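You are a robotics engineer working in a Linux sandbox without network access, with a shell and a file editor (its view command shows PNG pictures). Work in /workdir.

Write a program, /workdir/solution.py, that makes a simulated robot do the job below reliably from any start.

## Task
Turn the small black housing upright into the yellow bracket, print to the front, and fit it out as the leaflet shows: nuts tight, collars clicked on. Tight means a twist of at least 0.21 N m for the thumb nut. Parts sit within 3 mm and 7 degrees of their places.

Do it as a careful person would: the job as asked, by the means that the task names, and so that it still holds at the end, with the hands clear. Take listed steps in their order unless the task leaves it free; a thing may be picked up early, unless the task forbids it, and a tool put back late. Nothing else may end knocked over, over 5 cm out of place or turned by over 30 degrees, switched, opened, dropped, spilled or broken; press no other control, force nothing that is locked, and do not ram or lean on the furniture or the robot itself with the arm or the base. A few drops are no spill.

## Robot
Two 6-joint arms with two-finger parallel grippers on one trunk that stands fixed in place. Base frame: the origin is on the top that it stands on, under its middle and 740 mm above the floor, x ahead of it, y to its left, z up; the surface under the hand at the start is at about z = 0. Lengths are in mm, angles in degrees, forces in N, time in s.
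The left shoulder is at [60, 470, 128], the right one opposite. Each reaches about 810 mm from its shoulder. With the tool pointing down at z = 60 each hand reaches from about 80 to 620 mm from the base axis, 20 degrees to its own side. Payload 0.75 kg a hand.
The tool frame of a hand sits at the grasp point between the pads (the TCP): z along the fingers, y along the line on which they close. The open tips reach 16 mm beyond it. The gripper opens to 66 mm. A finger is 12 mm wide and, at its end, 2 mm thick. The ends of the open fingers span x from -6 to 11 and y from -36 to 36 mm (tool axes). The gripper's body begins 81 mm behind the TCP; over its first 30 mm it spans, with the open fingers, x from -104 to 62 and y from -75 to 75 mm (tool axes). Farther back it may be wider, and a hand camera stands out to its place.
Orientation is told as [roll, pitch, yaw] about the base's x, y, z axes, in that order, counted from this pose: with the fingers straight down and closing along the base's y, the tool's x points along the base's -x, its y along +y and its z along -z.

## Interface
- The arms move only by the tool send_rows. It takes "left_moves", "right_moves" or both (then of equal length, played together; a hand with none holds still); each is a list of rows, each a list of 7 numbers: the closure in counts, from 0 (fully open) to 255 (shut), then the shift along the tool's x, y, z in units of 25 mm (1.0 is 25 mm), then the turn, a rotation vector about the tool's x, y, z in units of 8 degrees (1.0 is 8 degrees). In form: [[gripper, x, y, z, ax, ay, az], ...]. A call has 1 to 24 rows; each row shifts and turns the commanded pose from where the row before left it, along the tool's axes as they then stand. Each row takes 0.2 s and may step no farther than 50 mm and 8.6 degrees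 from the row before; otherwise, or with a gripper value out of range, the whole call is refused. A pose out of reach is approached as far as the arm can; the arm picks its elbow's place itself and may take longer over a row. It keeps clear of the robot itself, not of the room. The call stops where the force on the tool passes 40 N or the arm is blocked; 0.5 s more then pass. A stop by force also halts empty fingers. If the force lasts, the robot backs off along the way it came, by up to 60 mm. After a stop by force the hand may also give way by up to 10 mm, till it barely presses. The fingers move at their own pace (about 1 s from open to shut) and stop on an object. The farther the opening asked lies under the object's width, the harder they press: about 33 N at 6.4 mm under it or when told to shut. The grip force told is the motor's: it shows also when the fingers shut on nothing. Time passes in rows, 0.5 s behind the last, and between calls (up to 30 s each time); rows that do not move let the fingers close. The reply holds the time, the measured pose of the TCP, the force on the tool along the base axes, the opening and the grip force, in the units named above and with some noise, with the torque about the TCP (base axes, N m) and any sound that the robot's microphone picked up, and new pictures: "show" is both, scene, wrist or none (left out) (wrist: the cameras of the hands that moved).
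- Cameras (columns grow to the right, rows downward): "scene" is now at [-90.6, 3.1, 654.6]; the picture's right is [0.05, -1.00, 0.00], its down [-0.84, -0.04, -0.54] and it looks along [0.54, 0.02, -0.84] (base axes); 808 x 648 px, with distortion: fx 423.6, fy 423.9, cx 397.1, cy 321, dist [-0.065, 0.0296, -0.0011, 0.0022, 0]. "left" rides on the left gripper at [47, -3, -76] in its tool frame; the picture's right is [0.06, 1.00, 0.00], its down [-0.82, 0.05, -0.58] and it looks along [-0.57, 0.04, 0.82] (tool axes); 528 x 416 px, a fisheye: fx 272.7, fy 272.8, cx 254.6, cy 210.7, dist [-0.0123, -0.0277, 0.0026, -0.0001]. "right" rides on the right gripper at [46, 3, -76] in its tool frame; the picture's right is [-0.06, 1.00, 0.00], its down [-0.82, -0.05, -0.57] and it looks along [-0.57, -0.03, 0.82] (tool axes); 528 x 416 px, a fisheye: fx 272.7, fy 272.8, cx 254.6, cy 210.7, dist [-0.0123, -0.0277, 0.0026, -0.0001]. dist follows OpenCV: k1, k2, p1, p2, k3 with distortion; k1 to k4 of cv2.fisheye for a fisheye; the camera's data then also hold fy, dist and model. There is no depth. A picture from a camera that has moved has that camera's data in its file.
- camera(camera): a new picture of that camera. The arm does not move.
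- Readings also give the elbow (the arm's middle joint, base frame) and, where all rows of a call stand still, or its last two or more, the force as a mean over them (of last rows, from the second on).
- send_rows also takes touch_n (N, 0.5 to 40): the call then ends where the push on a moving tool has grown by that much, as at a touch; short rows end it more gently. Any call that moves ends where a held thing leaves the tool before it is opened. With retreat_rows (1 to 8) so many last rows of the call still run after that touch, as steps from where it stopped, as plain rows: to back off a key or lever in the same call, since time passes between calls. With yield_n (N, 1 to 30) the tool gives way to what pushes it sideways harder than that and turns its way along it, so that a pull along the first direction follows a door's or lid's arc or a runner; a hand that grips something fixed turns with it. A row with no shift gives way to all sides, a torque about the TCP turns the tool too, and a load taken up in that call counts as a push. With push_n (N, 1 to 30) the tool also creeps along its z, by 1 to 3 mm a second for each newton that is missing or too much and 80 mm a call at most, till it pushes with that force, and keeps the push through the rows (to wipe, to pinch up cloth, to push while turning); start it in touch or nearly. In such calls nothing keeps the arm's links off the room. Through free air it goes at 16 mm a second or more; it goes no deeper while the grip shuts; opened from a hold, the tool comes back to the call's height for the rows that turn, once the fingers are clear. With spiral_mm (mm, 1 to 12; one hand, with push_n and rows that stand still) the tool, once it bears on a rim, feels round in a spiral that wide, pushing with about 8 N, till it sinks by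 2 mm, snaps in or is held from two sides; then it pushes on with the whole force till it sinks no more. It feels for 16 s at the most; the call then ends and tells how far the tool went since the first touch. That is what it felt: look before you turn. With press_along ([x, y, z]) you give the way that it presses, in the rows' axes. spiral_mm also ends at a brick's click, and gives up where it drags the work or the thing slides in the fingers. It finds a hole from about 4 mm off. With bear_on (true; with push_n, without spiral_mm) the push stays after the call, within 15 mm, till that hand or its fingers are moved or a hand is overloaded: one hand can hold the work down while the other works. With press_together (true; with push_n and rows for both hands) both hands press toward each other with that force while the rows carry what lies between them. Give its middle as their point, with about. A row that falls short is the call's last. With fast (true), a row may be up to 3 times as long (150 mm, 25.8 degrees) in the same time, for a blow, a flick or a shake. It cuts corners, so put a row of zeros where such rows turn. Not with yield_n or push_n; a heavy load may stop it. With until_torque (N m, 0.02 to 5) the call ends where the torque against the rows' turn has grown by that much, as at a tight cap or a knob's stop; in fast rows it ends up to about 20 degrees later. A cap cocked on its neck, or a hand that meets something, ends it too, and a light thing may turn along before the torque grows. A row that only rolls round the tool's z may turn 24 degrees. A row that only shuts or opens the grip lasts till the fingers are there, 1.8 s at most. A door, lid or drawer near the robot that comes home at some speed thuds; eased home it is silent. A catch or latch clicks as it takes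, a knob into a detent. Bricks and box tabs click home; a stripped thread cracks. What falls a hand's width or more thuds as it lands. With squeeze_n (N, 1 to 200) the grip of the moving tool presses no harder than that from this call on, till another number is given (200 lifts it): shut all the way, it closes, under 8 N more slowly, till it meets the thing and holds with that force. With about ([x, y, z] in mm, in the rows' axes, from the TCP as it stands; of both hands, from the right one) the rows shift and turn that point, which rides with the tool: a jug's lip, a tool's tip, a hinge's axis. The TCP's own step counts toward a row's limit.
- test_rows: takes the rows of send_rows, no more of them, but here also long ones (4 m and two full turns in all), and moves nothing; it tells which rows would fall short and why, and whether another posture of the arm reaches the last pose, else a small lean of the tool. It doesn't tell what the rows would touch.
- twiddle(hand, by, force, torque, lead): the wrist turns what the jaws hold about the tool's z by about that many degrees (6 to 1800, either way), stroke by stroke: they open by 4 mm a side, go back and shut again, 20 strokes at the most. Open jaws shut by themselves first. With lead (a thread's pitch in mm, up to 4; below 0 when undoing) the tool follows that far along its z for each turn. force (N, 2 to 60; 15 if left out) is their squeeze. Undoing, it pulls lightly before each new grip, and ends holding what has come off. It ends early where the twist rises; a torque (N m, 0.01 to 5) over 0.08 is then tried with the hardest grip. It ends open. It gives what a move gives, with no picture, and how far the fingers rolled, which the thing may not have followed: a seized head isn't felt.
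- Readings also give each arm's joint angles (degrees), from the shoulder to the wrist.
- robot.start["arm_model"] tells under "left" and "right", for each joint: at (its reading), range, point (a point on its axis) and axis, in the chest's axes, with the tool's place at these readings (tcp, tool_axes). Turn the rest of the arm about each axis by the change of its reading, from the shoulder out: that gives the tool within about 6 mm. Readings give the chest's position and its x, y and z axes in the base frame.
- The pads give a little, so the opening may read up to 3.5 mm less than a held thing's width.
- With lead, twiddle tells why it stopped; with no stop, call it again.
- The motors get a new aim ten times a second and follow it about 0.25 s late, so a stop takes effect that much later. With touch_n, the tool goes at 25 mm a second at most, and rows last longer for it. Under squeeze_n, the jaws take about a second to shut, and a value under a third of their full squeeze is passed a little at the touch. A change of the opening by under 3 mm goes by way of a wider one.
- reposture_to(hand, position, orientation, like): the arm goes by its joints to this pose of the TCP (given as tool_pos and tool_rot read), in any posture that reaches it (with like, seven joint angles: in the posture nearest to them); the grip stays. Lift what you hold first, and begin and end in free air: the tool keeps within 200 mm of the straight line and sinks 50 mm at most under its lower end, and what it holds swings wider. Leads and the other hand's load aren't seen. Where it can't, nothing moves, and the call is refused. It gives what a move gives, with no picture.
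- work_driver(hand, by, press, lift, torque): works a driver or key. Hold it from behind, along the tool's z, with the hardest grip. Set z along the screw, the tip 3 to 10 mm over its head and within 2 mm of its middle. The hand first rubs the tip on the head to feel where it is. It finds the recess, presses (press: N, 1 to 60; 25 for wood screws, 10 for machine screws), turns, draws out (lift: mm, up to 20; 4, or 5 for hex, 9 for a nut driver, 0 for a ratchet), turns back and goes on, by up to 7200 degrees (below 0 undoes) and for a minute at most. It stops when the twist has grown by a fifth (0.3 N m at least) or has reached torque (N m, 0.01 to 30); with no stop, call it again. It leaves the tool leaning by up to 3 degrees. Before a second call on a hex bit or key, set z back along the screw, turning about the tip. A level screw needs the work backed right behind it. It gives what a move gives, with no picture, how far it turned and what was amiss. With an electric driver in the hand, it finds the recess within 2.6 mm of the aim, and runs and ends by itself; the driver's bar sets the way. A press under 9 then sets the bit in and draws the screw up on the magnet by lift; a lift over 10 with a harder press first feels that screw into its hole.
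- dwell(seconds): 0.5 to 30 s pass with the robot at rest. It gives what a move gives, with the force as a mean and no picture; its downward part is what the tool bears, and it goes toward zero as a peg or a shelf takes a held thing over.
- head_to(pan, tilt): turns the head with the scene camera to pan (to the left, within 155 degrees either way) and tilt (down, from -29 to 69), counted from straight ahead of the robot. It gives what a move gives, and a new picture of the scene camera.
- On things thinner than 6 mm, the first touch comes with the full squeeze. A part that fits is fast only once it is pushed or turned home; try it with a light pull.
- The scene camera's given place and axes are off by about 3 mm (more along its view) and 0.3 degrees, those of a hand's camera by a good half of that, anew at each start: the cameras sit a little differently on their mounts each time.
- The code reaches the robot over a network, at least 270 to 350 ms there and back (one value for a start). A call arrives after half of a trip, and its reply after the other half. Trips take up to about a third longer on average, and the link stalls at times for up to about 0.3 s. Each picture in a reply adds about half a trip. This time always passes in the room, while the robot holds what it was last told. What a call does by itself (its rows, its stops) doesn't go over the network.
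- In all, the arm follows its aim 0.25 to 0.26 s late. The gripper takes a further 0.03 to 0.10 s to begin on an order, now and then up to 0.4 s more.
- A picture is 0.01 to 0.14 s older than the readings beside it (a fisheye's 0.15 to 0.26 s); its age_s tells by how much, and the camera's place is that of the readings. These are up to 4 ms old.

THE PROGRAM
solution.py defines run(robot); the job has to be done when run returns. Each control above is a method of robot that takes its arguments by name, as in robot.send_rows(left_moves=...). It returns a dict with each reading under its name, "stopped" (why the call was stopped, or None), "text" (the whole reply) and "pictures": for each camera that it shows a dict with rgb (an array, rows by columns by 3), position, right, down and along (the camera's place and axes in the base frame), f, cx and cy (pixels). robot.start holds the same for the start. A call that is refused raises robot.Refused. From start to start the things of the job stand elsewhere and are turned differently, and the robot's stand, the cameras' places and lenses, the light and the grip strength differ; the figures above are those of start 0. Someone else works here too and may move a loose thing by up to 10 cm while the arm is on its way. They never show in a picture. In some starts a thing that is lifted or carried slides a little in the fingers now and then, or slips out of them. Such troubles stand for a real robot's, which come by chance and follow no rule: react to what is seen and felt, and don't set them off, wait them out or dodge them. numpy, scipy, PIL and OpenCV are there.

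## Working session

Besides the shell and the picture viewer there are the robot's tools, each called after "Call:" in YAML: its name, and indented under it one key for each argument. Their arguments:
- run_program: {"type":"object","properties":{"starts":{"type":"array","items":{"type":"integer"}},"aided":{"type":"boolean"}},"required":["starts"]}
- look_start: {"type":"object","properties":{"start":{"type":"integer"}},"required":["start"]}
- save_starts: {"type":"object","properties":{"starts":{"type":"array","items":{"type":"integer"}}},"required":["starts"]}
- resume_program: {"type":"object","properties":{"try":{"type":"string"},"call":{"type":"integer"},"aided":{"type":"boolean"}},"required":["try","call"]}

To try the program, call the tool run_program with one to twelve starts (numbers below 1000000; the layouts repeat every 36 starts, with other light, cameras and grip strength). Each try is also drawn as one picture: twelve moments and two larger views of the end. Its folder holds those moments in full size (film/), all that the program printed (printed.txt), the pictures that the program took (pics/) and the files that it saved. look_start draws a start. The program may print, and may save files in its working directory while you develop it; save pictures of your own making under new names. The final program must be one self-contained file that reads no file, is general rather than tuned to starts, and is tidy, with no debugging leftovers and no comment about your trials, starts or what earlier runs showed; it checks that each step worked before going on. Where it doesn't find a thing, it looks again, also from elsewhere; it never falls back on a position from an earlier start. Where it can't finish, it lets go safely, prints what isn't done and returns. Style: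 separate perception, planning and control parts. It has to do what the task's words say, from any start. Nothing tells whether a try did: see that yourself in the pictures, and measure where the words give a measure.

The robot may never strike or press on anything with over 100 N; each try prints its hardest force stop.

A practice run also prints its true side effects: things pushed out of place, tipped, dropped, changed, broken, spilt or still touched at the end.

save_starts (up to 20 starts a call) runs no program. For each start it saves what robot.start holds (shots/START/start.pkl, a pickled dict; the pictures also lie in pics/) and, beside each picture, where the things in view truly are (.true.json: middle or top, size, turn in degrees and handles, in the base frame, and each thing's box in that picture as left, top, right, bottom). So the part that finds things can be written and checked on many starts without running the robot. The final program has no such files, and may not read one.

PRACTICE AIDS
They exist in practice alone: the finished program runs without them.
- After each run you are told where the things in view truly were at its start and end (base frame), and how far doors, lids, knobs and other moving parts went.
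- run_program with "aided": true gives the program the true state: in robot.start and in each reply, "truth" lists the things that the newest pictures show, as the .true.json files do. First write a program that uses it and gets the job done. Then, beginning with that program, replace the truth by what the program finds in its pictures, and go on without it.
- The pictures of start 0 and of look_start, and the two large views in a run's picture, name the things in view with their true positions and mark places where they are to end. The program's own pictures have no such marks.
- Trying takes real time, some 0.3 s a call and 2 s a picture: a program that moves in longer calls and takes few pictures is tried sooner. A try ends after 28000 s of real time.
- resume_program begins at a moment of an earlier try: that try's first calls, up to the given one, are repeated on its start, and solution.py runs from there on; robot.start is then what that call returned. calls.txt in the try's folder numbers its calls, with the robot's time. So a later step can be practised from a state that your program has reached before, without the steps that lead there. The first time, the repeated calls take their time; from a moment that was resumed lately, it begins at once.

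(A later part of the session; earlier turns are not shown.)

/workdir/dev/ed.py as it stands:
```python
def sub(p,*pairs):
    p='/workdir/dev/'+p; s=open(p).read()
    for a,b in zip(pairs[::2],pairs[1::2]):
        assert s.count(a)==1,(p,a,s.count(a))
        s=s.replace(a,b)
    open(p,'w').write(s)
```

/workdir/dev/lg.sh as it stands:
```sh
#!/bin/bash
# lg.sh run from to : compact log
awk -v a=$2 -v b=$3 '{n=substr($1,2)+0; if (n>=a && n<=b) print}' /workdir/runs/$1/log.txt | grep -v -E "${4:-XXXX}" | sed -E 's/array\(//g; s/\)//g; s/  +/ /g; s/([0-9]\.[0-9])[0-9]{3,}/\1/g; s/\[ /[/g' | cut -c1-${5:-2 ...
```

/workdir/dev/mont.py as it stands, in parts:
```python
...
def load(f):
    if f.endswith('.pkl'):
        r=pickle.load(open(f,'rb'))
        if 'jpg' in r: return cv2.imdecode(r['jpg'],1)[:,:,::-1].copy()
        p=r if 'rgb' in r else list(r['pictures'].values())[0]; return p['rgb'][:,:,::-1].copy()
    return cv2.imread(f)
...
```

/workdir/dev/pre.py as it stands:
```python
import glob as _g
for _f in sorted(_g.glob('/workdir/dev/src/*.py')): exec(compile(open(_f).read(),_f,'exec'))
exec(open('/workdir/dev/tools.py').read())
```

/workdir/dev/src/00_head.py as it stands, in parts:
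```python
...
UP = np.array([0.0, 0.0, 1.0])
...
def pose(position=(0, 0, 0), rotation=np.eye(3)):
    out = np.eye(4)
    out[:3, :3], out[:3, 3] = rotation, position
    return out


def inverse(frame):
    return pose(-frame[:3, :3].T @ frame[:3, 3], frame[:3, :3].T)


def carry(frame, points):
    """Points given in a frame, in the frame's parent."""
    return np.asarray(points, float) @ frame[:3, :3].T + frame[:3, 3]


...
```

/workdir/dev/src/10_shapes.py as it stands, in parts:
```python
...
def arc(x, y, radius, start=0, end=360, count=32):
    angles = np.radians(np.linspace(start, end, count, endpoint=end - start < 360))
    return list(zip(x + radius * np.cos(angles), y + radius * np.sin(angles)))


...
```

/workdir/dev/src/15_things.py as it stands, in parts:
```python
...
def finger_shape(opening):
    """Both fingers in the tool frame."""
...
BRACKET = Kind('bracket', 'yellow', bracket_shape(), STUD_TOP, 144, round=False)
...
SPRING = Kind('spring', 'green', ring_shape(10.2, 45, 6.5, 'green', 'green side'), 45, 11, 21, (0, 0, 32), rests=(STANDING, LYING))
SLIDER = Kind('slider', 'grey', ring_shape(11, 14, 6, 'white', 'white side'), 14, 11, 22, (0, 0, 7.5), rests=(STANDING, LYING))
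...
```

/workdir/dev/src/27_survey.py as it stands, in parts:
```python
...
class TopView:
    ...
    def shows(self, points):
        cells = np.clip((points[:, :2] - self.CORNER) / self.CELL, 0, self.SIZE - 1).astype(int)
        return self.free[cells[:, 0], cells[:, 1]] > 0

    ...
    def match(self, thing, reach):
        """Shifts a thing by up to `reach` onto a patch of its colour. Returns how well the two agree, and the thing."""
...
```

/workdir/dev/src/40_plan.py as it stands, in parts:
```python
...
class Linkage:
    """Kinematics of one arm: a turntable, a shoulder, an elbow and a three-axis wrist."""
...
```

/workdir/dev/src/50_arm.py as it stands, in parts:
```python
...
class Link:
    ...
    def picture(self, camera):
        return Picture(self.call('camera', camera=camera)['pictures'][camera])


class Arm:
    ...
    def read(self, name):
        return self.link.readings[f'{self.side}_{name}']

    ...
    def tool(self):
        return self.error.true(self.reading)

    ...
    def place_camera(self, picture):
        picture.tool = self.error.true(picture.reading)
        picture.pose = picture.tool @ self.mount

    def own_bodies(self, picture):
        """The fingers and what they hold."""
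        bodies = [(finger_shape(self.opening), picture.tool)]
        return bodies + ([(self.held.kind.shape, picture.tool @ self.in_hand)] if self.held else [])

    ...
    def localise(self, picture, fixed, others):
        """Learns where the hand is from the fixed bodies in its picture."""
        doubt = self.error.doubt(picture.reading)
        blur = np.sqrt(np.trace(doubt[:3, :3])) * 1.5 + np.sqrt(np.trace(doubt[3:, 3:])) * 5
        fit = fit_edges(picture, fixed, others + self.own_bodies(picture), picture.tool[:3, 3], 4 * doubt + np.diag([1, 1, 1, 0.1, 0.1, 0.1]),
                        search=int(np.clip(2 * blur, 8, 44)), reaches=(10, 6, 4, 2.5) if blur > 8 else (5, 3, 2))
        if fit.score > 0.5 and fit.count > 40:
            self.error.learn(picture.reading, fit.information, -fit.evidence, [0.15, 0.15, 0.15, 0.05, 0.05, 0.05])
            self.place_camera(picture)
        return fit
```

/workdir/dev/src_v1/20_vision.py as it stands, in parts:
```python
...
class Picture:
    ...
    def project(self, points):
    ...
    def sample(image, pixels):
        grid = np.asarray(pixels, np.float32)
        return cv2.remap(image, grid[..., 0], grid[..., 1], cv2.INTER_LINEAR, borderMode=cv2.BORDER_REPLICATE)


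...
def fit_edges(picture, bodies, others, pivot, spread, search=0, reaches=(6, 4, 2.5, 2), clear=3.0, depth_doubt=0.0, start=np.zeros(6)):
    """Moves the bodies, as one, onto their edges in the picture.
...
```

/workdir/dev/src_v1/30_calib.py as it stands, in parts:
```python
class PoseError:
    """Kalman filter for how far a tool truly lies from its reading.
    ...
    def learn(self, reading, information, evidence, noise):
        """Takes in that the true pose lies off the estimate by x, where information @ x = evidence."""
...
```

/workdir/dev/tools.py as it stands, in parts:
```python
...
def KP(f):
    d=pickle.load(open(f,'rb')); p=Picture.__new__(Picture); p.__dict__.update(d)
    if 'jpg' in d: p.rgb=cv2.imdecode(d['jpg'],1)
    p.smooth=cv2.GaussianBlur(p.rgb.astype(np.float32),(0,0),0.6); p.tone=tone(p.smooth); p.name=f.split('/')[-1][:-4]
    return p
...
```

View /workdir/dev/v.jpg

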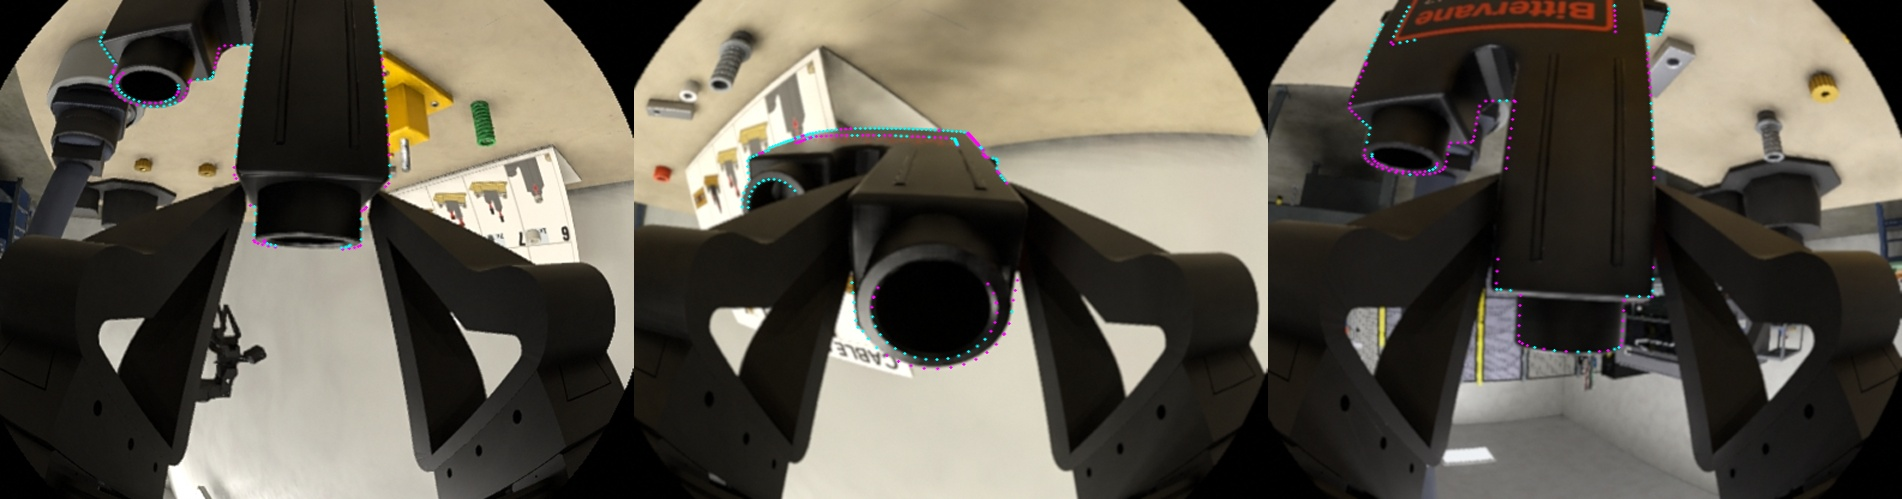

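```bash
cd /workdir/dev; cat > t73.py <<'E'
exec(open('pre.py').read())
def log(*a): pass
S=pickle.load(open('/workdir/shots/21/start.pkl','rb'))
L=Linkage(S['arm_model']['left'],np.array(S['chest position']))
E=PoseError(L)
def trial(p,E,B):
    doubt=E.doubt(p.reading); blur=np.sqrt(np.trace(doubt[:3,:3]))*1.5+np.sqrt(np.trace(doubt[3:,3:]))*5
    out=[]
    for search,roll in ((44,0),(70,0),(70,6),(70,-6),(70,12),(70,-12)):
        t0=time.time()
        fit=fit_edges(p,[(BRACKET.shape,B)],[(finger_shape(66),p.tool)],p.tool[:3,3],4*doubt+np.diag([1,1,1,.1,.1,.1]),search=search,reaches=(10,6,4,2.5),start=np.r_[0,0,0,roll*p.pose[:3,2]])
        out.append((round(fit.score,2)))
    print(p.name,round(blur),out,round(time.time()-t0,1))
for n in (8,11,14,17,20,23):
    p=KP(f'/workdir/runs/034_start93/k{n:04d}_cal.pkl')
    if n==23: 
        mount=inverse(p.tool)@p.pose; p.tool=p.reading; p.pose=p.tool@mount
    trial(p,E,p.B)
E
python3 t73.py; cd ../runs; python3 - <<'E'
import glob,re,numpy as np
A=[]
for r in sorted(glob.glob('02[789]_*')+glob.glob('03*_*')):
    try: L=open(r+'/log.txt').read().splitlines()
    except: continue
    seen=set()
    for l in L:
        m=re.match(r'\[(\d+)\] calibrate (\w+) \[.*?\] ([\d.]+) \d+ \[(.*)\]',l)
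        if m:
            if float(m.group(3))<0.7: print('low',r,m.group(1),m.group(3))
            elif m.group(2) not in seen:
                seen.add(m.group(2)); v=np.array(m.group(4).split(),float); A.append(np.linalg.norm(v[3:]))
print(len(A),np.sort(A).round(1))
E
```

```text
k0008_cal 56 [0.27, 0.27, 0.99, 0.14, 0.99, 0.14] 0.4
k0011_cal 57 [0.18, 0.18, 0.98, 0.23, 0.98, 0.21] 0.3
k0014_cal 58 [0.98, 0.98, 0.98, 0.21, 0.97, 0.18] 0.4
k0017_cal 55 [0.21, 0.21, 0.97, 0.16, 0.97, 0.21] 0.4
k0020_cal 55 [0.14, 0.14, 0.99, 0.16, 0.99, 0.12] 0.3
k0023_cal 55 [1.0, 1.0, 1.0, 0.17, 1.0, 0.23] 0.4
low 034_start93 8 0.26
low 034_start93 11 0.18
low 034_start93 14 0.22
low 034_start93 17 0.26
low 034_start93 20 0.22
66 [ 1.3  1.3  1.3  1.3  1.4  1.4  1.4  1.5  1.7  1.7  1.7  1.8  1.8  2.
  2.   2.   2.1  2.1  2.1  2.1  2.1  2.1  2.2  2.2  2.2  2.3  2.3  2.3
  2.4  2.4  2.5  2.6  2.6  2.6  2.6  2.7  2.7  2.7  2.8  3.   3.2  3.2
  3.4  3.4  3.5  3.9  3.9  3.9  4.   4.   4.   4.1  4.2  4.3  4.4  4.5
  4.6  4.6  4.6  4.7  5.1  5.1  5.5  5.6  5.8 10.2]
```

```bash
cd /workdir/dev; cat > /tmp/e.py <<'E'
from ed import sub
sub('src/50_arm.py',
'''        fit = fit_edges(picture, fixed, others + self.own_bodies(picture), picture.tool[:3, 3], 4 * doubt + np.diag([1, 1, 1, 0.1, 0.1, 0.1]),
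                        search=int(np.clip(2 * blur, 8, 44)), reaches=(10, 6, 4, 2.5) if blur > 8 else (5, 3, 2))
        if fit.score > 0.5 and fit.count > 40:
            self.error.learn(picture.reading, fit.information, -fit.evidence, [0.15, 0.15, 0.15, 0.05, 0.05, 0.05])
            self.place_camera(picture)
        return fit
''',
'''        for roll in (0, 6, -6, 12, -12) if blur > 20 else (0,):
            fit = fit_edges(picture, fixed, others + self.own_bodies(picture), picture.tool[:3, 3],
                            4 * doubt + np.diag([1, 1, 1, 0.1, 0.1, 0.1]), search=int(np.clip(2 * blur, 8, 64)),
                            reaches=(10, 6, 4, 2.5) if blur > 8 else (5, 3, 2), start=np.r_[0, 0, 0, roll * picture.pose[:3, 2]])
            if fit.score > 0.5 and fit.count > 40:
                self.error.learn(picture.reading, fit.information, -fit.evidence, [0.15, 0.15, 0.15, 0.05, 0.05, 0.05])
                self.place_camera(picture)
                break
        return fit
''')
E
PYTHONPATH=. python3 /tmp/e.py; ./lg.sh 034_start93 371 536 'lower' 110 | awk 'NR<26 || NR%6==0' | head -60
```

```text
[371] localise 1.0 174 [0.5 -0.1 0.2 0. 0.1 -0.1]
[371] in place 0.89 38 [-0.1 -0.4 0.1 -0. 0. -0. ]
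[371] confirm left thumb nut True
[371] TASK tighten the left thumb nut t 757.5 cpu 165
[371] strokes left 36.0 [77.9 6.8 -1.5]
[376] localise 0.97 101 [0.1 0.8 -0.1 -0.2 0.1 -0.1]
[382] stroke 35 35 [0.5 -0.2 -1.8] 27.9 0.07 [2.5, -5.2, -0.8]
[384] stroke 71 36 [0.7 -0.1 -2.1] 28.4 0.04 [1.9, -5.2, 0.1]
[386] stroke 107 36 [0.7 -0.3 -2.2] 28.4 0.07 [2.4, -6.2, -0.6]
[388] stroke 143 36 [0.8 0.1 -2.3] 28.3 0.05 [2.5, -2.7, 1.3]
[390] stroke 179 36 [0.7 -0.1 -2.4] 28.2 0.05 [2.7, -6.6, -1.0]
[392] stroke 215 36 [1. 0.1 -2.3] 28.5 0.02 [2.8, -3.8, 0.0]
[394] stroke 251 36 [1.5 0.4 -2.7] 27.9 0.08 [2.9, -4.4, 0.0]
[396] stroke 288 37 [0.5 -0.5 -2.5] 27.9 0.06 [2.1, -5.7, -0.2]
[398] stroke 323 35 [1.4 0.3 -2.8] 28.4 0.05 [1.8, -4.7, -0.3]
[400] stroke 359 36 [1.5 0.4 -2.5] 28.1 0.08 [2.9, -6.2, -0.1]
[402] stroke 395 36 [1.2 0.2 -2.4] 28.5 0.02 [1.7, -2.6, -0.8]
[404] stroke 431 36 [0.8 -0. -2.5] 28.7 0.05 [3.0, -6.8, 0.1]
[406] stroke 467 36 [0.5 -0.3 -2.6] 28.2 0.06 [1.9, -4.2, 0.7]
[408] stroke 503 36 [0.5 -0.3 -2.7] 28.2 0.03 [2.4, -6.6, 0.3]
[410] stroke 539 36 [1. 0.2 -2.5] 28.8 0.08 [3.2, -5.4, -0.1]
[412] stroke 575 36 [1.1 0.3 -2.3] 28.4 0.09 [3.2, -6.0, -0.3]
[414] stroke 611 36 [1. 0.2 -2.5] 28.5 0.08 [2.4, -5.3, -0.6]
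[416] stroke 647 36 [0.7 -0. -2.5] 28.7 0.02 [1.4, -5.7, 0.6]
[418] stroke 683 36 [1.1 0.4 -2.4] 28.2 0.07 [2.6, -3.9, 0.1]
[428] stroke 863 36 [1. 0.3 -2.3] 28.2 0.04 [2.6, -6.2, -1.6]
[440] stroke 1079 36 [1.4 0.3 -2.6] 28.4 0.09 [2.7, -5.1, -0.3]
[452] stroke 1295 36 [0.9 -0.1 -2.5] 28.6 0.03 [2.1, -5.5, 0.3]
[464] stroke 1511 36 [1.2 0.2 -2.5] 28.6 0.08 [3.0, -5.6, -2.1]
[476] stroke 1727 36 [1.2 0.2 -2.6] 28.6 0.1 [2.1, -4.7, -2.3]
[488] stroke 1943 36 [1.3 0.6 -2.4] 28.8 0.06 [3.2, -4.5, -0.9]
[500] stroke 2159 36 [0.8 0.2 -2.6] 28.4 0.05 [2.8, -6.2, -0.2]
[512] stroke 2375 36 [1.3 0.4 -3. ] 28.9 0.06 [2.9, -5.2, -0.7]
[524] ! stopped in row 5 (left hand: the torque grew by the amount asked; the commanded pose is now the measur
[531] tighten 0.41 28.3
```

```bash
cd /workdir/dev; ./lg.sh 034_start93 128 207 'lower|patch|silh|edges' 100 | awk 'NR<16 || NR>30'; echo; ./lg.sh 034_start93 585 667 'lower|patch|silh|edges|localise' 100
```

```text
[131] localise 0.98 182 [-0.6 -0.9 -0.1 0.1 0.3 0. ]
[131] load 0.9 [0.4 0.1 0.4] [-0.1 0.4 -0.1]
[135] localise 1.0 150 [0.7 0.7 -0.4 0.1 0.2 0. ]
[135] load 0.86 [0.4 0.1 0.4] [-0.1 0.5 -0.1]
[138] feel 0 [0.8 0.5 30.3] F [-0.1, -3.3, 8.9]
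[139] feel 0 [0.8 0.5 29.8] F [-1.7, -6.4, 13.8]
[141] feel 1 [0.6 0.6 30.1] F [2.5, 1.1, 0.3]
[142] feel 1 [0.7 0.6 30.1] F [-0.6, -0.9, 4.5]
[144] feel 2 [1.4 1.7 33.6] F [0.4, -3.2, 1.2]
[145] feel 2 [1.1 1.4 30.4] F [0.6, -3.9, 8.3]
[146] feel 2 [0.9 2.5 28.8] F [-0.6, -3.8, 11.9]
[148] feel 3 [0.7 1. 30.7] F [2.0, 4.2, 0.0]
[149] feel 3 [1.1 0.8 27.3] F [2.4, 3.9, -0.9]
[150] feel 3 [1. 0.3 21.3] F [2.0, 2.7, -0.6]
[151] feel 3 [0.9 -0.3 16.3] F [0.3, 1.3, 1.0]
[175] feel 11 [0.6 -0.5 15. ] F [-2.0, 1.7, 2.0]
[176] feel 11 [0.5 -0.5 10.9] F [-2.8, -0.4, 4.8]
[177] feel 11 [0.8 -0.2 9. ] F [-3.0, -1.4, 6.4]
[179] feel 12 [0.8 -0.3 12.6] F [-3.6, -9.0, 5.0]
[181] feel 13 [-0.5 -0.6 16.6] F [7.1, 4.2, -0.5]
[184] localise 0.99 132 [-0.2 0.7 -0.4 -0.3 0.1 -0.1]
[184] load 0.75 [1.4 0.1 0.3] [0. 7.4 0.5]
[184] home False [-0.6 -2.4 15.4 -6.5 -0.7 1.5]
[184] NOT IN right toe clamp
[188] localise 0.99 179 [0.4 -0.3 0.1 0.1 0. 0. ]
[188] load 0.79 [1.4 0. 0.5] [0.1 5.9 -0. ]
[192] localise 0.98 157 [0. -0.1 0.1 0.1 0.1 0.1]
[192] load 0.83 [1. -0. 1.4] [0. 5.5 -0. ]
[195] feel 0 [0.1 0.5 27.4] F [1.0, -0.1, 5.0]
[196] feel 0 [-0.2 -0.1 20.6] F [-0.3, 0.3, 0.9]
[197] feel 0 [-0. -0.2 12.5] F [0.7, -2.3, 1.8]
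[198] feel 0 [-0.1 -0.3 3.5] F [0.1, -1.6, 1.8]
[199] feel 0 [-0.1 -0.2 -0.4] F [-0.2, -3.1, 6.4]
[202] localise 0.97 133 [-0.5 0.6 -0.9 -0. 0.2 -0. ]
[202] load 0.76 [1.2 0. 0.2] [-0.1 5.5 0.2]
[202] home True [0.5 -1.1 1.4 -0. -0.1 -0. ]
[207] localise 0.96 174 [0.7 0.5 -0.1 -0.3 0.1 -0.1]
[207] in place 0.85 127 [-0.1 0.9 0.4 -0.2 -0.1 0.1]
[207] confirm right toe clamp True
[207] TASK fit the left toe clamp t 422.7 cpu 112

[586] closed 20.5 [0.5 0. -0.1 0.1 -0.1 0.2]
[590] load 0.54 [-0. 0. 0.1] [-0. -0.5 0. ]
[590] seat 0.73 61 [-0.4 -0.2 0. 0. -0. 0. ]
[594] load 0.5 [0. 0. 0.2] [-0. -0.7 0. ]
[594] seat 0.77 40 [-0.6 -0.2 0.2 0. -0. -0.3]
[598] tip 0 [-4.6 -1.2 -1.2] F [0.2, -5.7, 3.9]
[599] tip 0 [-3.3 -0.8 -1.1] F [1.5, -7.1, 5.7]
[600] tip 0 [-0.5 0.4 -5.4] F [1.2, -8.9, 3.6]
[600] tipped 0 [-0.5 0.4 -5.4] F [1.2, -8.9, 3.6]
[604] load 0.54 [0.3 0. -0.1] [-0.1 1.1 0. ]
[605] feel 0 [2.3 1.4 6.3] F [-3.6, 5.4, 5.2]
[607] feel 1 [3. 1.4 6.4] F [-2.6, 6.6, 2.8]
[609] feel 2 [1.1 -0.2 6.4] F [2.4, -1.7, 15.8]
[611] feel 3 [0.4 -1.8 6.5] F [-1.0, 3.8, 11.5]
[613] feel 4 [0.3 0.6 6.3] F [1.0, -6.3, 4.7]
[616] load 0.63 [0.8 -0. -3.5] [0.3 2.8 -0.1]
[616] home False [0.1 1.8 9.9 1. 0.9 -0.1]
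[616] NOT IN slider
[620] load 0.63 [0. -0. 0.] [-0. -0.3 0. ]
[620] seat 0.86 48 [-0.5 -0.1 0.2 0. -0. -0.1]
[624] load 0.55 [0.1 -0. 0.1] [-0.1 -0. 0. ]
[624] seat 0.69 41 [-0.4 0.1 0.1 0. -0. -0.1]
[628] tip -2 [-4.7 -3. -0.4] F [1.5, -6.8, 5.0]
[629] tip -2 [-3.4 -2.8 -0.2] F [1.5, -8.0, 4.4]
[630] tip -2 [-0.6 -3.1 0.3] F [1.8, -7.8, 4.9]
[631] tip -2 [2.5 -3.8 0.4] F [2.1, -7.0, 5.4]
[632] tip -2 [6.2 -4.4 -0. ] F [1.8, -6.2, 5.7]
[632] tipped -2 [6.2 -4.4 -0. ] F [1.8, -6.2, 5.7]
[633] NOT IN slider
[637] load 0.61 [0.1 -0. -0. ] [-0.1 0.7 0. ]
[637] seat 0.8 66 [-0.3 -0.1 0.1 0. -0. -0.1]
[641] load 0.54 [0.1 -0.1 0. ] [-0. 1.1 -0. ]
[641] seat 0.71 41 [-0.4 0.4 0.2 0. -0. -0.1]
[645] tip 2 [-4.9 0.9 -1.5] F [1.2, -5.5, 5.4]
[646] tip 2 [-2.7 1.1 -2.6] F [0.5, -6.3, 4.1]
[647] tip 2 [-1.4 0.7 -4.6] F [2.2, -10.7, 4.3]
[647] tipped 2 [-1.4 0.7 -4.6] F [2.2, -10.7, 4.3]
[651] load 0.61 [-0. -0. 0.] [0. 0.7 -0. ]
[652] feel 0 [0.3 0.3 1.5] F [-3.3, 5.7, 2.2]
[655] load 0.63 [-0. -0.1 -0. ] [0. 0.8 -0. ]
[655] home True [0.3 0.4 1.4 -1. -0. -0.3]
[660] confirm slider False
[660] TROUBLE fit the slider it is not seen in its place
[664] SURVEY collar[467. -313.] collar[312. -277.] spout[148. -33.] spout[388. 154.] [485. 27.4]
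[667] confirm slider True
[667] TASK fit the short spout t 1298.8 cpu 219
```

```bash
cd /workdir/dev; grep -E 'confirm slider|TROUBLE' ../runs/034_start124/log.txt; cat > t74.py <<'E'
exec(open('pre.py').read())
rows=[];ims=[]
for f in sorted(glob.glob('/workdir/runs/0[23][0-9]_*/k*_after.pkl')):
    if int(f.split('/')[3][:3])<27: continue
    d=pickle.load(open(f,'rb'))
    if d['kind'] not in('slider','spring'): continue
    p=KP(f); k=SLIDER if p.kind=='slider' else SPRING
    mouth=p.thing[:3,3]+(21.5+7.5 if k is SLIDER else 41.5+32)*UP
    def colours(radii):
        points = [mouth + [x, y, 0] for radius in radii for x, y in arc(0, 0, radius)]
        return p.sample(p.smooth, p.project(points)[None])[0] + 8
    inside, rim = colours((3, 5, 7, 9)), np.median(colours((13, 14)), 0)
    v=np.percentile(inside[:, 1] / inside[:, 0], 75)/(rim[1]/rim[0]) if k is SPRING else np.percentile(inside.sum(1), 85)/rim.sum()
    rows.append((p.kind,round(float(v),2),f.split('/')[3],p.name,round(float(np.percentile(inside.sum(1), 85))),round(float(rim.sum()))))
    if k is SLIDER and v<1.9:
        c=p.project(mouth[None])[0].astype(int); im=cv2.resize(cv2.getRectSubPix(p.rgb[:,:,::-1].copy(),(130,130),(float(c[0]),float(c[1]))),None,fx=2,fy=2)
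        cv2.putText(im,f'{f.split("/")[3][4:]} {p.name[:5]} {v:.2f}',(3,14),0,.45,(0,255,255)); ims.append(im)
for kind in('spring','slider'): print(kind,[(r[1],r[4],r[5]) if kind=='slider' else r[1] for r in sorted(rows) if r[0]==kind])
cv2.imwrite('v.jpg',np.hstack(ims[:7]))
E
python3 t74.py
```

```text
[103] TROUBLE fit the right toe clamp the toe clamp has slipped out of the fingers
[213] TROUBLE fit the right thumb nut the thumb nut has slipped out of the fingers
[500] TROUBLE fit the slider the slider has slipped out of the fingers
[541] confirm slider False
[541] TROUBLE fit the slider it is not seen in its place
[548] confirm slider True
spring [1.38, 1.38, 1.41, 1.44, 1.63, 1.71, 1.78, 1.84, 1.86, 1.92, 1.97, 1.99, 2.03, 2.05, 2.08, 2.11, 2.14, 2.18, 2.21, 2.31, 2.32, 2.34, 2.35, 2.4, 2.41, 2.47, 2.48]
slider [(0.88, 168, 191), (1.29, 182, 141), (1.42, 196, 138), (1.43, 260, 182), (1.51, 222, 147), (1.56, 156, 100), (1.58, 255, 161), (1.64, 322, 197), (1.64, 290, 177), (1.65, 186, 113), (1.74, 311, 179), (1.79, 251, 140), (1.79, 220, 123), (1.8, 347, 193), (1.81, 244, 135), (1.9, 263, 139), (1.95, 300, 154), (2.07, 211, 102), (2.09, 278, 133), (2.11, 355, 168), (2.14, 234, 109), (2.26, 293, 129), (2.41, 293, 121), (2.51, 376, 150), (2.52, 387, 154), (2.53, 377, 149), (2.57, 379, 147), (2.68, 366, 136), (3.01, 352, 117)]
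```

View /workdir/dev/v.jpg

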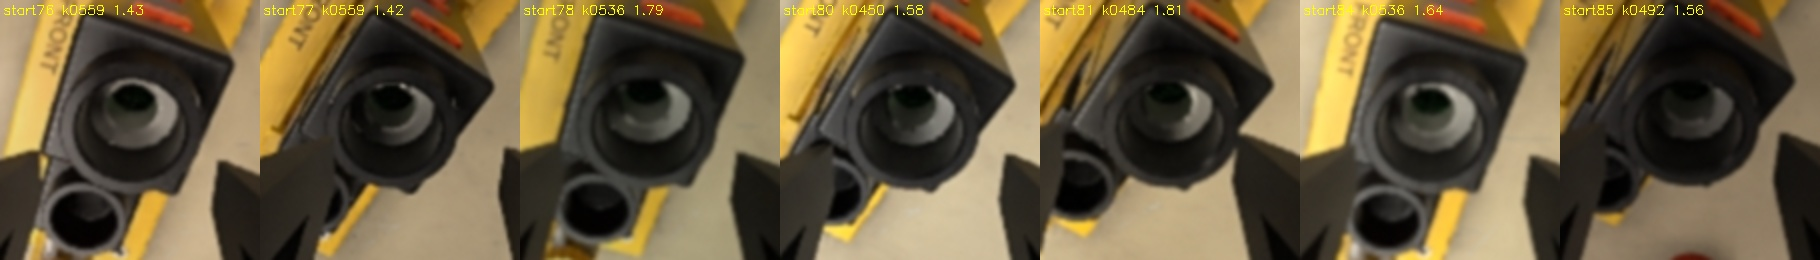

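```bash
cd /workdir/dev; cat > t75.py <<'E'
exec(open('pre.py').read())
data=[]
for f in sorted(glob.glob('/workdir/runs/0[23][0-9]_*/k*_after.pkl')):
    if int(f.split('/')[3][:3])<24: continue
    d=pickle.load(open(f,'rb'))
    if d['kind'] not in('slider','spring'): continue
    p=KP(f); k=SLIDER if p.kind=='slider' else SPRING
    mouth=p.thing[:3,3]*[1,1,0]+186*UP
    data.append((p,mouth,f))
def cols(p,c,radii,n=24):
    return p.sample(p.smooth, p.project([c + [x, y, 0] for r in radii for x, y in arc(0, 0, r,count=n)])[None])[0] + 8
def M(name,fn):
    pos=sorted((round(float(fn(p,m)),2),f[18:30]+p.name[:5]) for p,m,f in data if p.kind=='slider'); neg=sorted((round(float(fn(p,m)),2),f[18:30]+p.name[:5]) for p,m,f in data if p.kind=='spring')
    print(name,'pos',[v for v,_ in pos[:6]],pos[0][1],'neg',[v for v,_ in neg[-6:]],neg[-1][1])
    return pos,neg
R=(2,3.5,5,6.5,8,9.5)
M('old',lambda p,m:np.percentile(cols(p,m,(3,5,7,9)).sum(1),85)/np.median(cols(p,m,(13,14)),0).sum())
for q in (90,95):
  for rq in (10,25,50):
    M(f'min{q}/rim{rq}',lambda p,m:np.percentile(cols(p,m,R).min(1),q)/np.percentile(cols(p,m,(13,14)).min(1),rq))
  M(f'min{q}/in50',lambda p,m:np.percentile(cols(p,m,R).min(1),q)/np.percentile(cols(p,m,R).min(1),50))
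  M(f'min{q}/wall',lambda p,m:np.percentile(cols(p,m,R).min(1),q)/np.percentile(cols(p,m,(10.5,11.5,13,14)).min(1),50))
  M(f'min{q}abs',lambda p,m:np.percentile(cols(p,m,R).min(1),q))
pos,neg=M('old',lambda p,m:np.percentile(cols(p,m,(3,5,7,9)).sum(1),85)/np.median(cols(p,m,(13,14)),0).sum())
ims=[]
for v,n in pos[:4]+neg[-3:]:
    p,m,f=[d for d in data if d[2][18:30]+d[0].name[:5]==n][0]
    c=p.project(m[None])[0]; im=cv2.resize(cv2.getRectSubPix(p.rgb[:,:,::-1].copy(),(130,130),(float(c[0]),float(c[1]))),None,fx=2,fy=2)
    cv2.putText(im,f'{n} {v:.2f}',(3,14),0,.45,(0,255,255)); ims.append(im)
cv2.imwrite('v.jpg',np.hstack(ims))
E
python3 t75.py
```

```text
old pos [0.87, 1.26, 1.41, 1.45, 1.51, 1.53] start93/k066k0660 neg [0.61, 0.68, 0.69, 0.71, 0.9, 1.01] start76/k052k0524
min90/rim10 pos [1.11, 1.47, 2.24, 2.25, 2.26, 2.29] start93/k066k0660 neg [0.78, 0.83, 1.06, 1.13, 1.2, 1.97] start76/k052k0524
min90/rim25 pos [1.07, 1.38, 2.09, 2.09, 2.1, 2.11] start93/k066k0660 neg [0.69, 0.74, 0.8, 0.88, 1.07, 1.26] start76/k052k0524
min90/rim50 pos [1.01, 1.28, 1.65, 1.72, 1.76, 1.78] start93/k066k0660 neg [0.58, 0.61, 0.62, 0.65, 0.95, 1.07] start76/k052k0524
min90/in50 pos [1.69, 1.71, 1.78, 1.78, 1.79, 1.81] start119/k05k0505 neg [1.83, 1.91, 1.92, 1.99, 2.13, 2.21] start80/k041k0413
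min90/wall pos [1.11, 1.43, 1.81, 1.9, 1.96, 1.97] start93/k066k0660 neg [0.78, 0.84, 0.84, 1.01, 1.08, 1.25] start76/k052k0524
min90abs pos [56.05, 57.88, 60.29, 69.58, 73.26, 74.69] start124/k05k0541 neg [28.92, 31.97, 32.74, 41.12, 42.35, 44.49] start76/k052k0524
min95/rim10 pos [1.36, 2.11, 2.47, 2.51, 2.62, 2.66] start93/k066k0660 neg [0.8, 0.87, 1.23, 1.34, 1.37, 2.15] start76/k052k0524
min95/rim25 pos [1.32, 1.97, 2.24, 2.38, 2.39, 2.5] start93/k066k0660 neg [0.72, 0.76, 0.97, 1.03, 1.19, 1.37] start76/k052k0524
min95/rim50 pos [1.23, 1.83, 1.86, 1.96, 2.0, 2.09] start93/k066k0660 neg [0.61, 0.64, 0.71, 0.78, 1.06, 1.17] start76/k052k0524
min95/in50 pos [1.79, 1.81, 1.81, 1.84, 1.91, 2.04] start119/k05k0505 neg [2.01, 2.11, 2.21, 2.32, 2.37, 2.37] start90/k055k0557
min95/wall pos [1.36, 1.92, 2.05, 2.21, 2.25, 2.3] start93/k066k0660 neg [0.85, 0.88, 1.01, 1.17, 1.21, 1.37] start76/k052k0524
min95abs pos [62.06, 73.82, 80.44, 85.14, 90.37, 91.58] start85/k049k0492 neg [29.57, 34.29, 38.48, 47.16, 47.7, 48.54] start76/k052k0524
old pos [0.87, 1.26, 1.41, 1.45, 1.51, 1.53] start93/k066k0660 neg [0.61, 0.68, 0.69, 0.71, 0.9, 1.01] start76/k052k0524
```

View /workdir/dev/v.jpg

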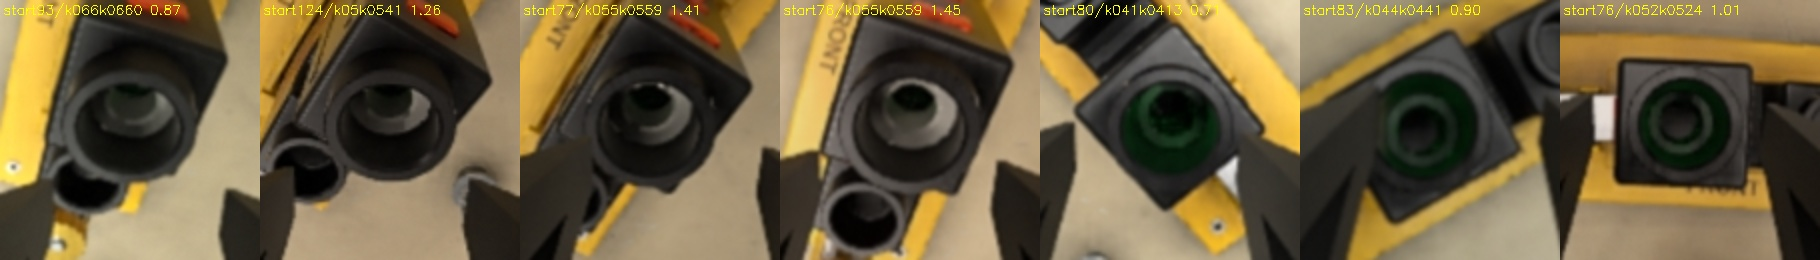

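```bash
cd /workdir/dev; cat > /tmp/e.py <<'E'
from ed import sub
sub('src/27_survey.py',
'''    inside, rim = colours((3, 5, 7, 9)), np.median(colours((13, 14)), 0)
    if kind is SPRING:
        return np.percentile(inside[:, 1] / inside[:, 0], 75) > 1.25 * rim[1] / rim[0]
    return np.percentile(inside.sum(1), 85) > 1.4 * rim.sum()
''',
'''    inside, rim = colours(np.arange(2, 10, 1.5)), np.median(colours((13, 14)), 0)
    if kind is SPRING:
        return np.percentile(inside[:, 1] / inside[:, 0], 85) > 1.25 * rim[1] / rim[0]
    return np.percentile(inside.min(1), 95) > 1.5 * rim.min()
''')
E
PYTHONPATH=. python3 /tmp/e.py; grep -n "def arc" -A4 src/10_shapes.py; cat > t76.py <<'E'
exec(open('t75.py').read().split("def M(")[0])
sp=[];sl=[];emp=[]
for p,m,f in data:
    def g(m):
        i,r=cols(p,m,np.arange(2,10,1.5)),np.median(cols(p,m,(13,14)),0)
        return round(float(np.percentile(i[:,1]/i[:,0],85)/(r[1]/r[0])),2), round(float(np.percentile(i.min(1),95)/r.min()),2)
    (sp if p.kind=='spring' else sl).append(g(m))
print('spring',sorted(a for a,b in sp)[:8], 'as slider',sorted(b for a,b in sp)[-4:]); print('slider',sorted(b for a,b in sl)[:8])
# empty tower: pictures taken with the spring still in the hand are no use; use the short tower in the same pictures
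for p,m,f in data:
    B=p.B; m2=carry(B,[0,-30,118.8+12])
    if p.shows(p.project(m2[None]))[0]:
        i,r=cols(p,m2,np.arange(2,10,1.5)),np.median(cols(p,m2,(13,14)),0); emp.append(round(float(np.percentile(i[:,1]/i[:,0],85)/(r[1]/r[0])),2))
print('empty',sorted(emp)[-8:])
E
python3 t76.py
```

```text
96:def arc(x, y, radius, start=0, end=360, count=32):
97-    angles = np.radians(np.linspace(start, end, count, endpoint=end - start < 360))
98-    return list(zip(x + radius * np.cos(angles), y + radius * np.sin(angles)))
99-
100-
spring [1.43, 1.46, 1.47, 1.49, 1.69, 1.75, 1.78, 1.9] as slider [0.7, 0.77, 1.06, 1.17]
slider [1.23, 1.83, 1.86, 1.96, 2.0, 2.09, 2.11, 2.12]
empty [1.05, 1.05, 1.05, 1.06, 1.06, 1.06, 1.07, 1.07]
```

```bash
cd /workdir/dev; ./lg.sh 034_start93 760 941 'lower|patch|silh|edges|localise' 90 | head -120
```

```text
[762] closed 39.3 [-0.1 -0.7 1.1 0.1 0.2 0.2]
[766] load 0.78 [-0.1 -0.3 1.7] [0.3 -1.6 -0.1]
[766] seat 0.63 62 [-0.6 0.1 0. 0. -0. -0. ]
[770] load 0.72 [0.5 -0.1 0.7] [0.3 -1.4 -0.1]
[770] seat 0.56 33 [-0.5 0.3 -0. 0. 0. 0. ]
[773] feel 0 [0.7 0.4 43.8] F [0.7, 0.1, 1.7]
[774] feel 0 [0.2 -0.1 36.9] F [1.2, 0.9, 3.2]
[775] feel 0 [0.6 0.7 29.7] F [0.0, -1.5, 12.1]
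[776] feel 0 [0.9 0.9 27.8] F [-1.5, -5.6, 17.9]
[778] feel 1 [0.5 -0.1 26.6] F [-2.4, -5.6, 14.7]
[780] feel 2 [-0.2 1.8 28.3] F [2.0, 4.0, 3.1]
[782] feel 3 [1.3 0.1 28.4] F [1.3, 4.7, 1.2]
[783] feel 3 [1. 0.3 27.6] F [3.0, 3.8, 3.2]
[785] feel 4 [2.5 1.7 29.3] F [0.2, -0.2, 0.9]
[786] feel 4 [2. 2.3 28.3] F [-0.4, -1.5, 9.8]
[788] feel 5 [-1.1 0.1 28.2] F [1.9, 3.7, 1.3]
[789] feel 5 [-1.3 0. 28. ] F [2.9, 4.3, 2.7]
[791] feel 6 [2.1 -0.3 30.4] F [0.4, 0.3, 1.7]
[792] feel 6 [2.2 0.5 29.5] F [-1.0, 0.1, 5.5]
[794] feel 7 [0.5 3. 31.6] F [2.1, 0.7, 2.4]
[795] feel 7 [0.5 3.8 29. ] F [0.5, 0.4, 6.2]
[796] feel 7 [1.4 4.4 28.3] F [1.0, 0.6, 14.5]
[798] feel 8 [-1.2 -0.5 28.5] F [2.4, 5.1, 0.4]
[799] feel 8 [-0.2 -0.8 27. ] F [1.9, 4.7, 2.9]
[801] feel 9 [2.6 1.6 29.5] F [-1.3, -0.9, 3.6]
[802] feel 9 [2.8 3.1 29.1] F [-1.1, -0.8, 5.7]
[804] feel 10 [-2. 2.2 31.2] F [2.3, 4.2, 1.1]
[806] feel 11 [1.4 -0.3 38.5] F [1.6, 5.7, 0.4]
[808] feel 12 [1.3 3.2 44.5] F [0.3, 0.9, 2.1]
[809] feel 12 [1. 3.8 39.6] F [1.0, 1.1, 1.3]
[810] feel 12 [0.8 3.7 33.6] F [-0.1, 1.0, 1.8]
[811] feel 12 [1.3 3.8 28.7] F [-0.9, 0.1, 6.3]
[812] feel 12 [2.1 4.5 28.3] F [0.2, -0.9, 15.7]
[814] feel 13 [-2.2 -0.7 30.2] F [2.8, 4.6, 1.6]
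[815] feel 13 [-2. -0. 29.5] F [2.3, 3.2, 3.9]
[816] NOT IN short collar
[820] load 0.75 [1.5 -0.2 0.6] [0.7 12.2 -0.2]
[823] load 0.79 [0. -0. 0.] [0.2 -0. -0.1]
[823] seat 0.7 107 [-1.7 0.1 0.1 -0. 0. 0. ]
[827] load 0.85 [-0. -0.1 0.1] [0.3 0. -0.1]
[827] seat 0.7 61 [-1.6 0.2 -0. 0. 0. -0. ]
[830] feel 0 [1. -0.8 42. ] F [0.7, 0.6, 1.5]
[831] feel 0 [-0. -0.5 33.9] F [0.5, 0.7, 1.3]
[832] feel 0 [-0.4 -1.1 25.4] F [0.2, -0.6, 1.4]
[833] feel 0 [-0.4 -1. 15.9] F [-0.5, 0.7, 2.6]
[834] feel 0 [0.7 -0.1 7.4] F [0.9, 3.0, 2.9]
[835] feel 0 [0.7 0.2 -0.5] F [1.5, 2.7, 3.7]
[837] ! heard: snap
[843] in place 0.59 66 [-0.2 -0.5 0.5 0.7 0. -0. ]
[843] confirm short collar True
[843] TASK fit the tall collar t 1576.1 cpu 249
[845] SURVEY collar[312. -277.] [485. 27.4]
[845] PLAN tall collar [311.8 -276.6 0. ] [('right', [30., -12., 0.], [253.5, -18.2, 174.1
[848] measure collar [-1.8 0.7 -0.4 0. -0.1 -0. ]
[857] closed 38.7 [1. -0.8 -0.6 -0.3 -0.1 -0.1]
[861] load 0.71 [0.3 0.1 0.4] [0.1 -1.3 -0. ]
[861] seat 0.59 74 [1.1 -3.3 -0.1 0. -0. -0. ]
[865] load 0.71 [0.3 0.1 0.4] [0.1 -1.4 -0. ]
[865] seat 0.43 38 [0.1 0. 0. 0. 0. 0. ]
[868] feel 0 [-1.5 0.8 46.5] F [-0.2, 0.4, 0.9]
[869] feel 0 [-0.9 1. 39.4] F [0.8, 1.2, 1.6]
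[870] feel 0 [-0.3 0.5 31.6] F [0.8, 1.1, 2.1]
[871] feel 0 [0.4 1.1 29.8] F [-0.2, 1.8, 13.5]
[873] feel 1 [-0.4 -0.5 29.8] F [3.3, 6.6, 3.3]
[875] feel 2 [-0.2 1.1 31.4] F [-1.4, -1.1, 0.9]
[876] feel 2 [0.2 2. 29.6] F [0.1, 1.6, 8.3]
[878] feel 3 [0.5 -0.1 29.7] F [2.3, 6.6, 3.7]
[880] feel 4 [1.7 2.7 33.2] F [-1.2, -0.6, -0.4]
[881] feel 4 [1.8 2.5 29.5] F [1.0, 2.1, 11.6]
[882] feel 4 [2.2 2.6 28.1] F [-0.3, -0.2, 12.2]
[884] feel 5 [-1.8 -0. 29.7] F [4.1, 5.6, 3.7]
[886] feel 6 [2.1 -0.2 32.8] F [0.5, 1.1, 0.8]
[887] feel 6 [1.3 0.4 28.3] F [-0.3, 0.4, 2.1]
[888] feel 6 [1.9 0.9 27. ] F [-0.2, 1.4, 12.2]
[890] feel 7 [-0.1 2.9 28. ] F [-0.3, -2.0, 3.7]
[892] feel 8 [-0.8 -1. 28.8] F [2.5, 6.6, 3.5]
[893] feel 8 [-0.2 -1.6 27.8] F [4.0, 6.1, 5.6]
[895] feel 9 [3.2 1.5 29.4] F [0.0, 0.2, 1.0]
[896] feel 9 [2.8 2.1 27.1] F [2.0, 0.5, 12.5]
[897] feel 9 [2.6 2.4 26.5] F [2.2, 0.5, 15.5]
[899] feel 10 [-1.8 1.5 28.7] F [4.0, 5.8, 3.9]
[901] feel 11 [2. -1.9 31.1] F [2.3, 6.1, 1.2]
[902] feel 11 [1.8 -2.3 27.2] F [2.8, 5.9, 1.9]
[903] feel 11 [1.8 -1.9 26.2] F [3.4, 6.3, 5.2]
[905] feel 12 [0.8 3.5 27.9] F [0.1, 0.0, 5.0]
[906] feel 12 [1.8 3.2 27.1] F [-0.2, -0.4, 6.2]
[908] feel 13 [-2.9 -1.7 29.4] F [2.8, 6.0, 2.5]
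[909] NOT IN tall collar
[913] load 0.78 [2.3 -0. -0.8] [0.2 15. -0.1]
[916] load 0.75 [0. 0. -0.1] [0. 0.2 -0. ]
[916] seat 0.83 102 [0.4 -3.6 -0.1 0. 0. -0. ]
[920] load 0.75 [0. 0. -0.] [0. 0.1 -0. ]
[920] seat 0.78 65 [0.4 -3.5 -0. -0. 0. 0. ]
[923] feel 0 [0.4 0.7 46. ] F [0.8, 0.9, 2.1]
[924] feel 0 [-0.3 0.3 39.7] F [1.4, 0.5, 0.9]
[925] feel 0 [-0.2 0.4 32. ] F [0.9, 1.2, 2.2]
[926] feel 0 [-0.2 1.1 24.3] F [-0.7, 1.0, 0.7]
[927] feel 0 [-0.8 0.6 16.5] F [1.6, 1.2, 2.4]
[928] feel 0 [-0.6 0.8 10.3] F [0.0, 0.4, 2.9]
[929] feel 0 [0.1 0.8 3.9] F [0.7, 2.0, 2.7]
[930] feel 0 [0.1 0.7 -0.8] F [0.5, 1.2, 3.3]
[932] ! heard: snap
[938] in place 0.66 62 [0.6 0.8 -0.4 0.2 -0.3 -0. ]
[938] confirm tall collar True
[941] END cpu 261
```

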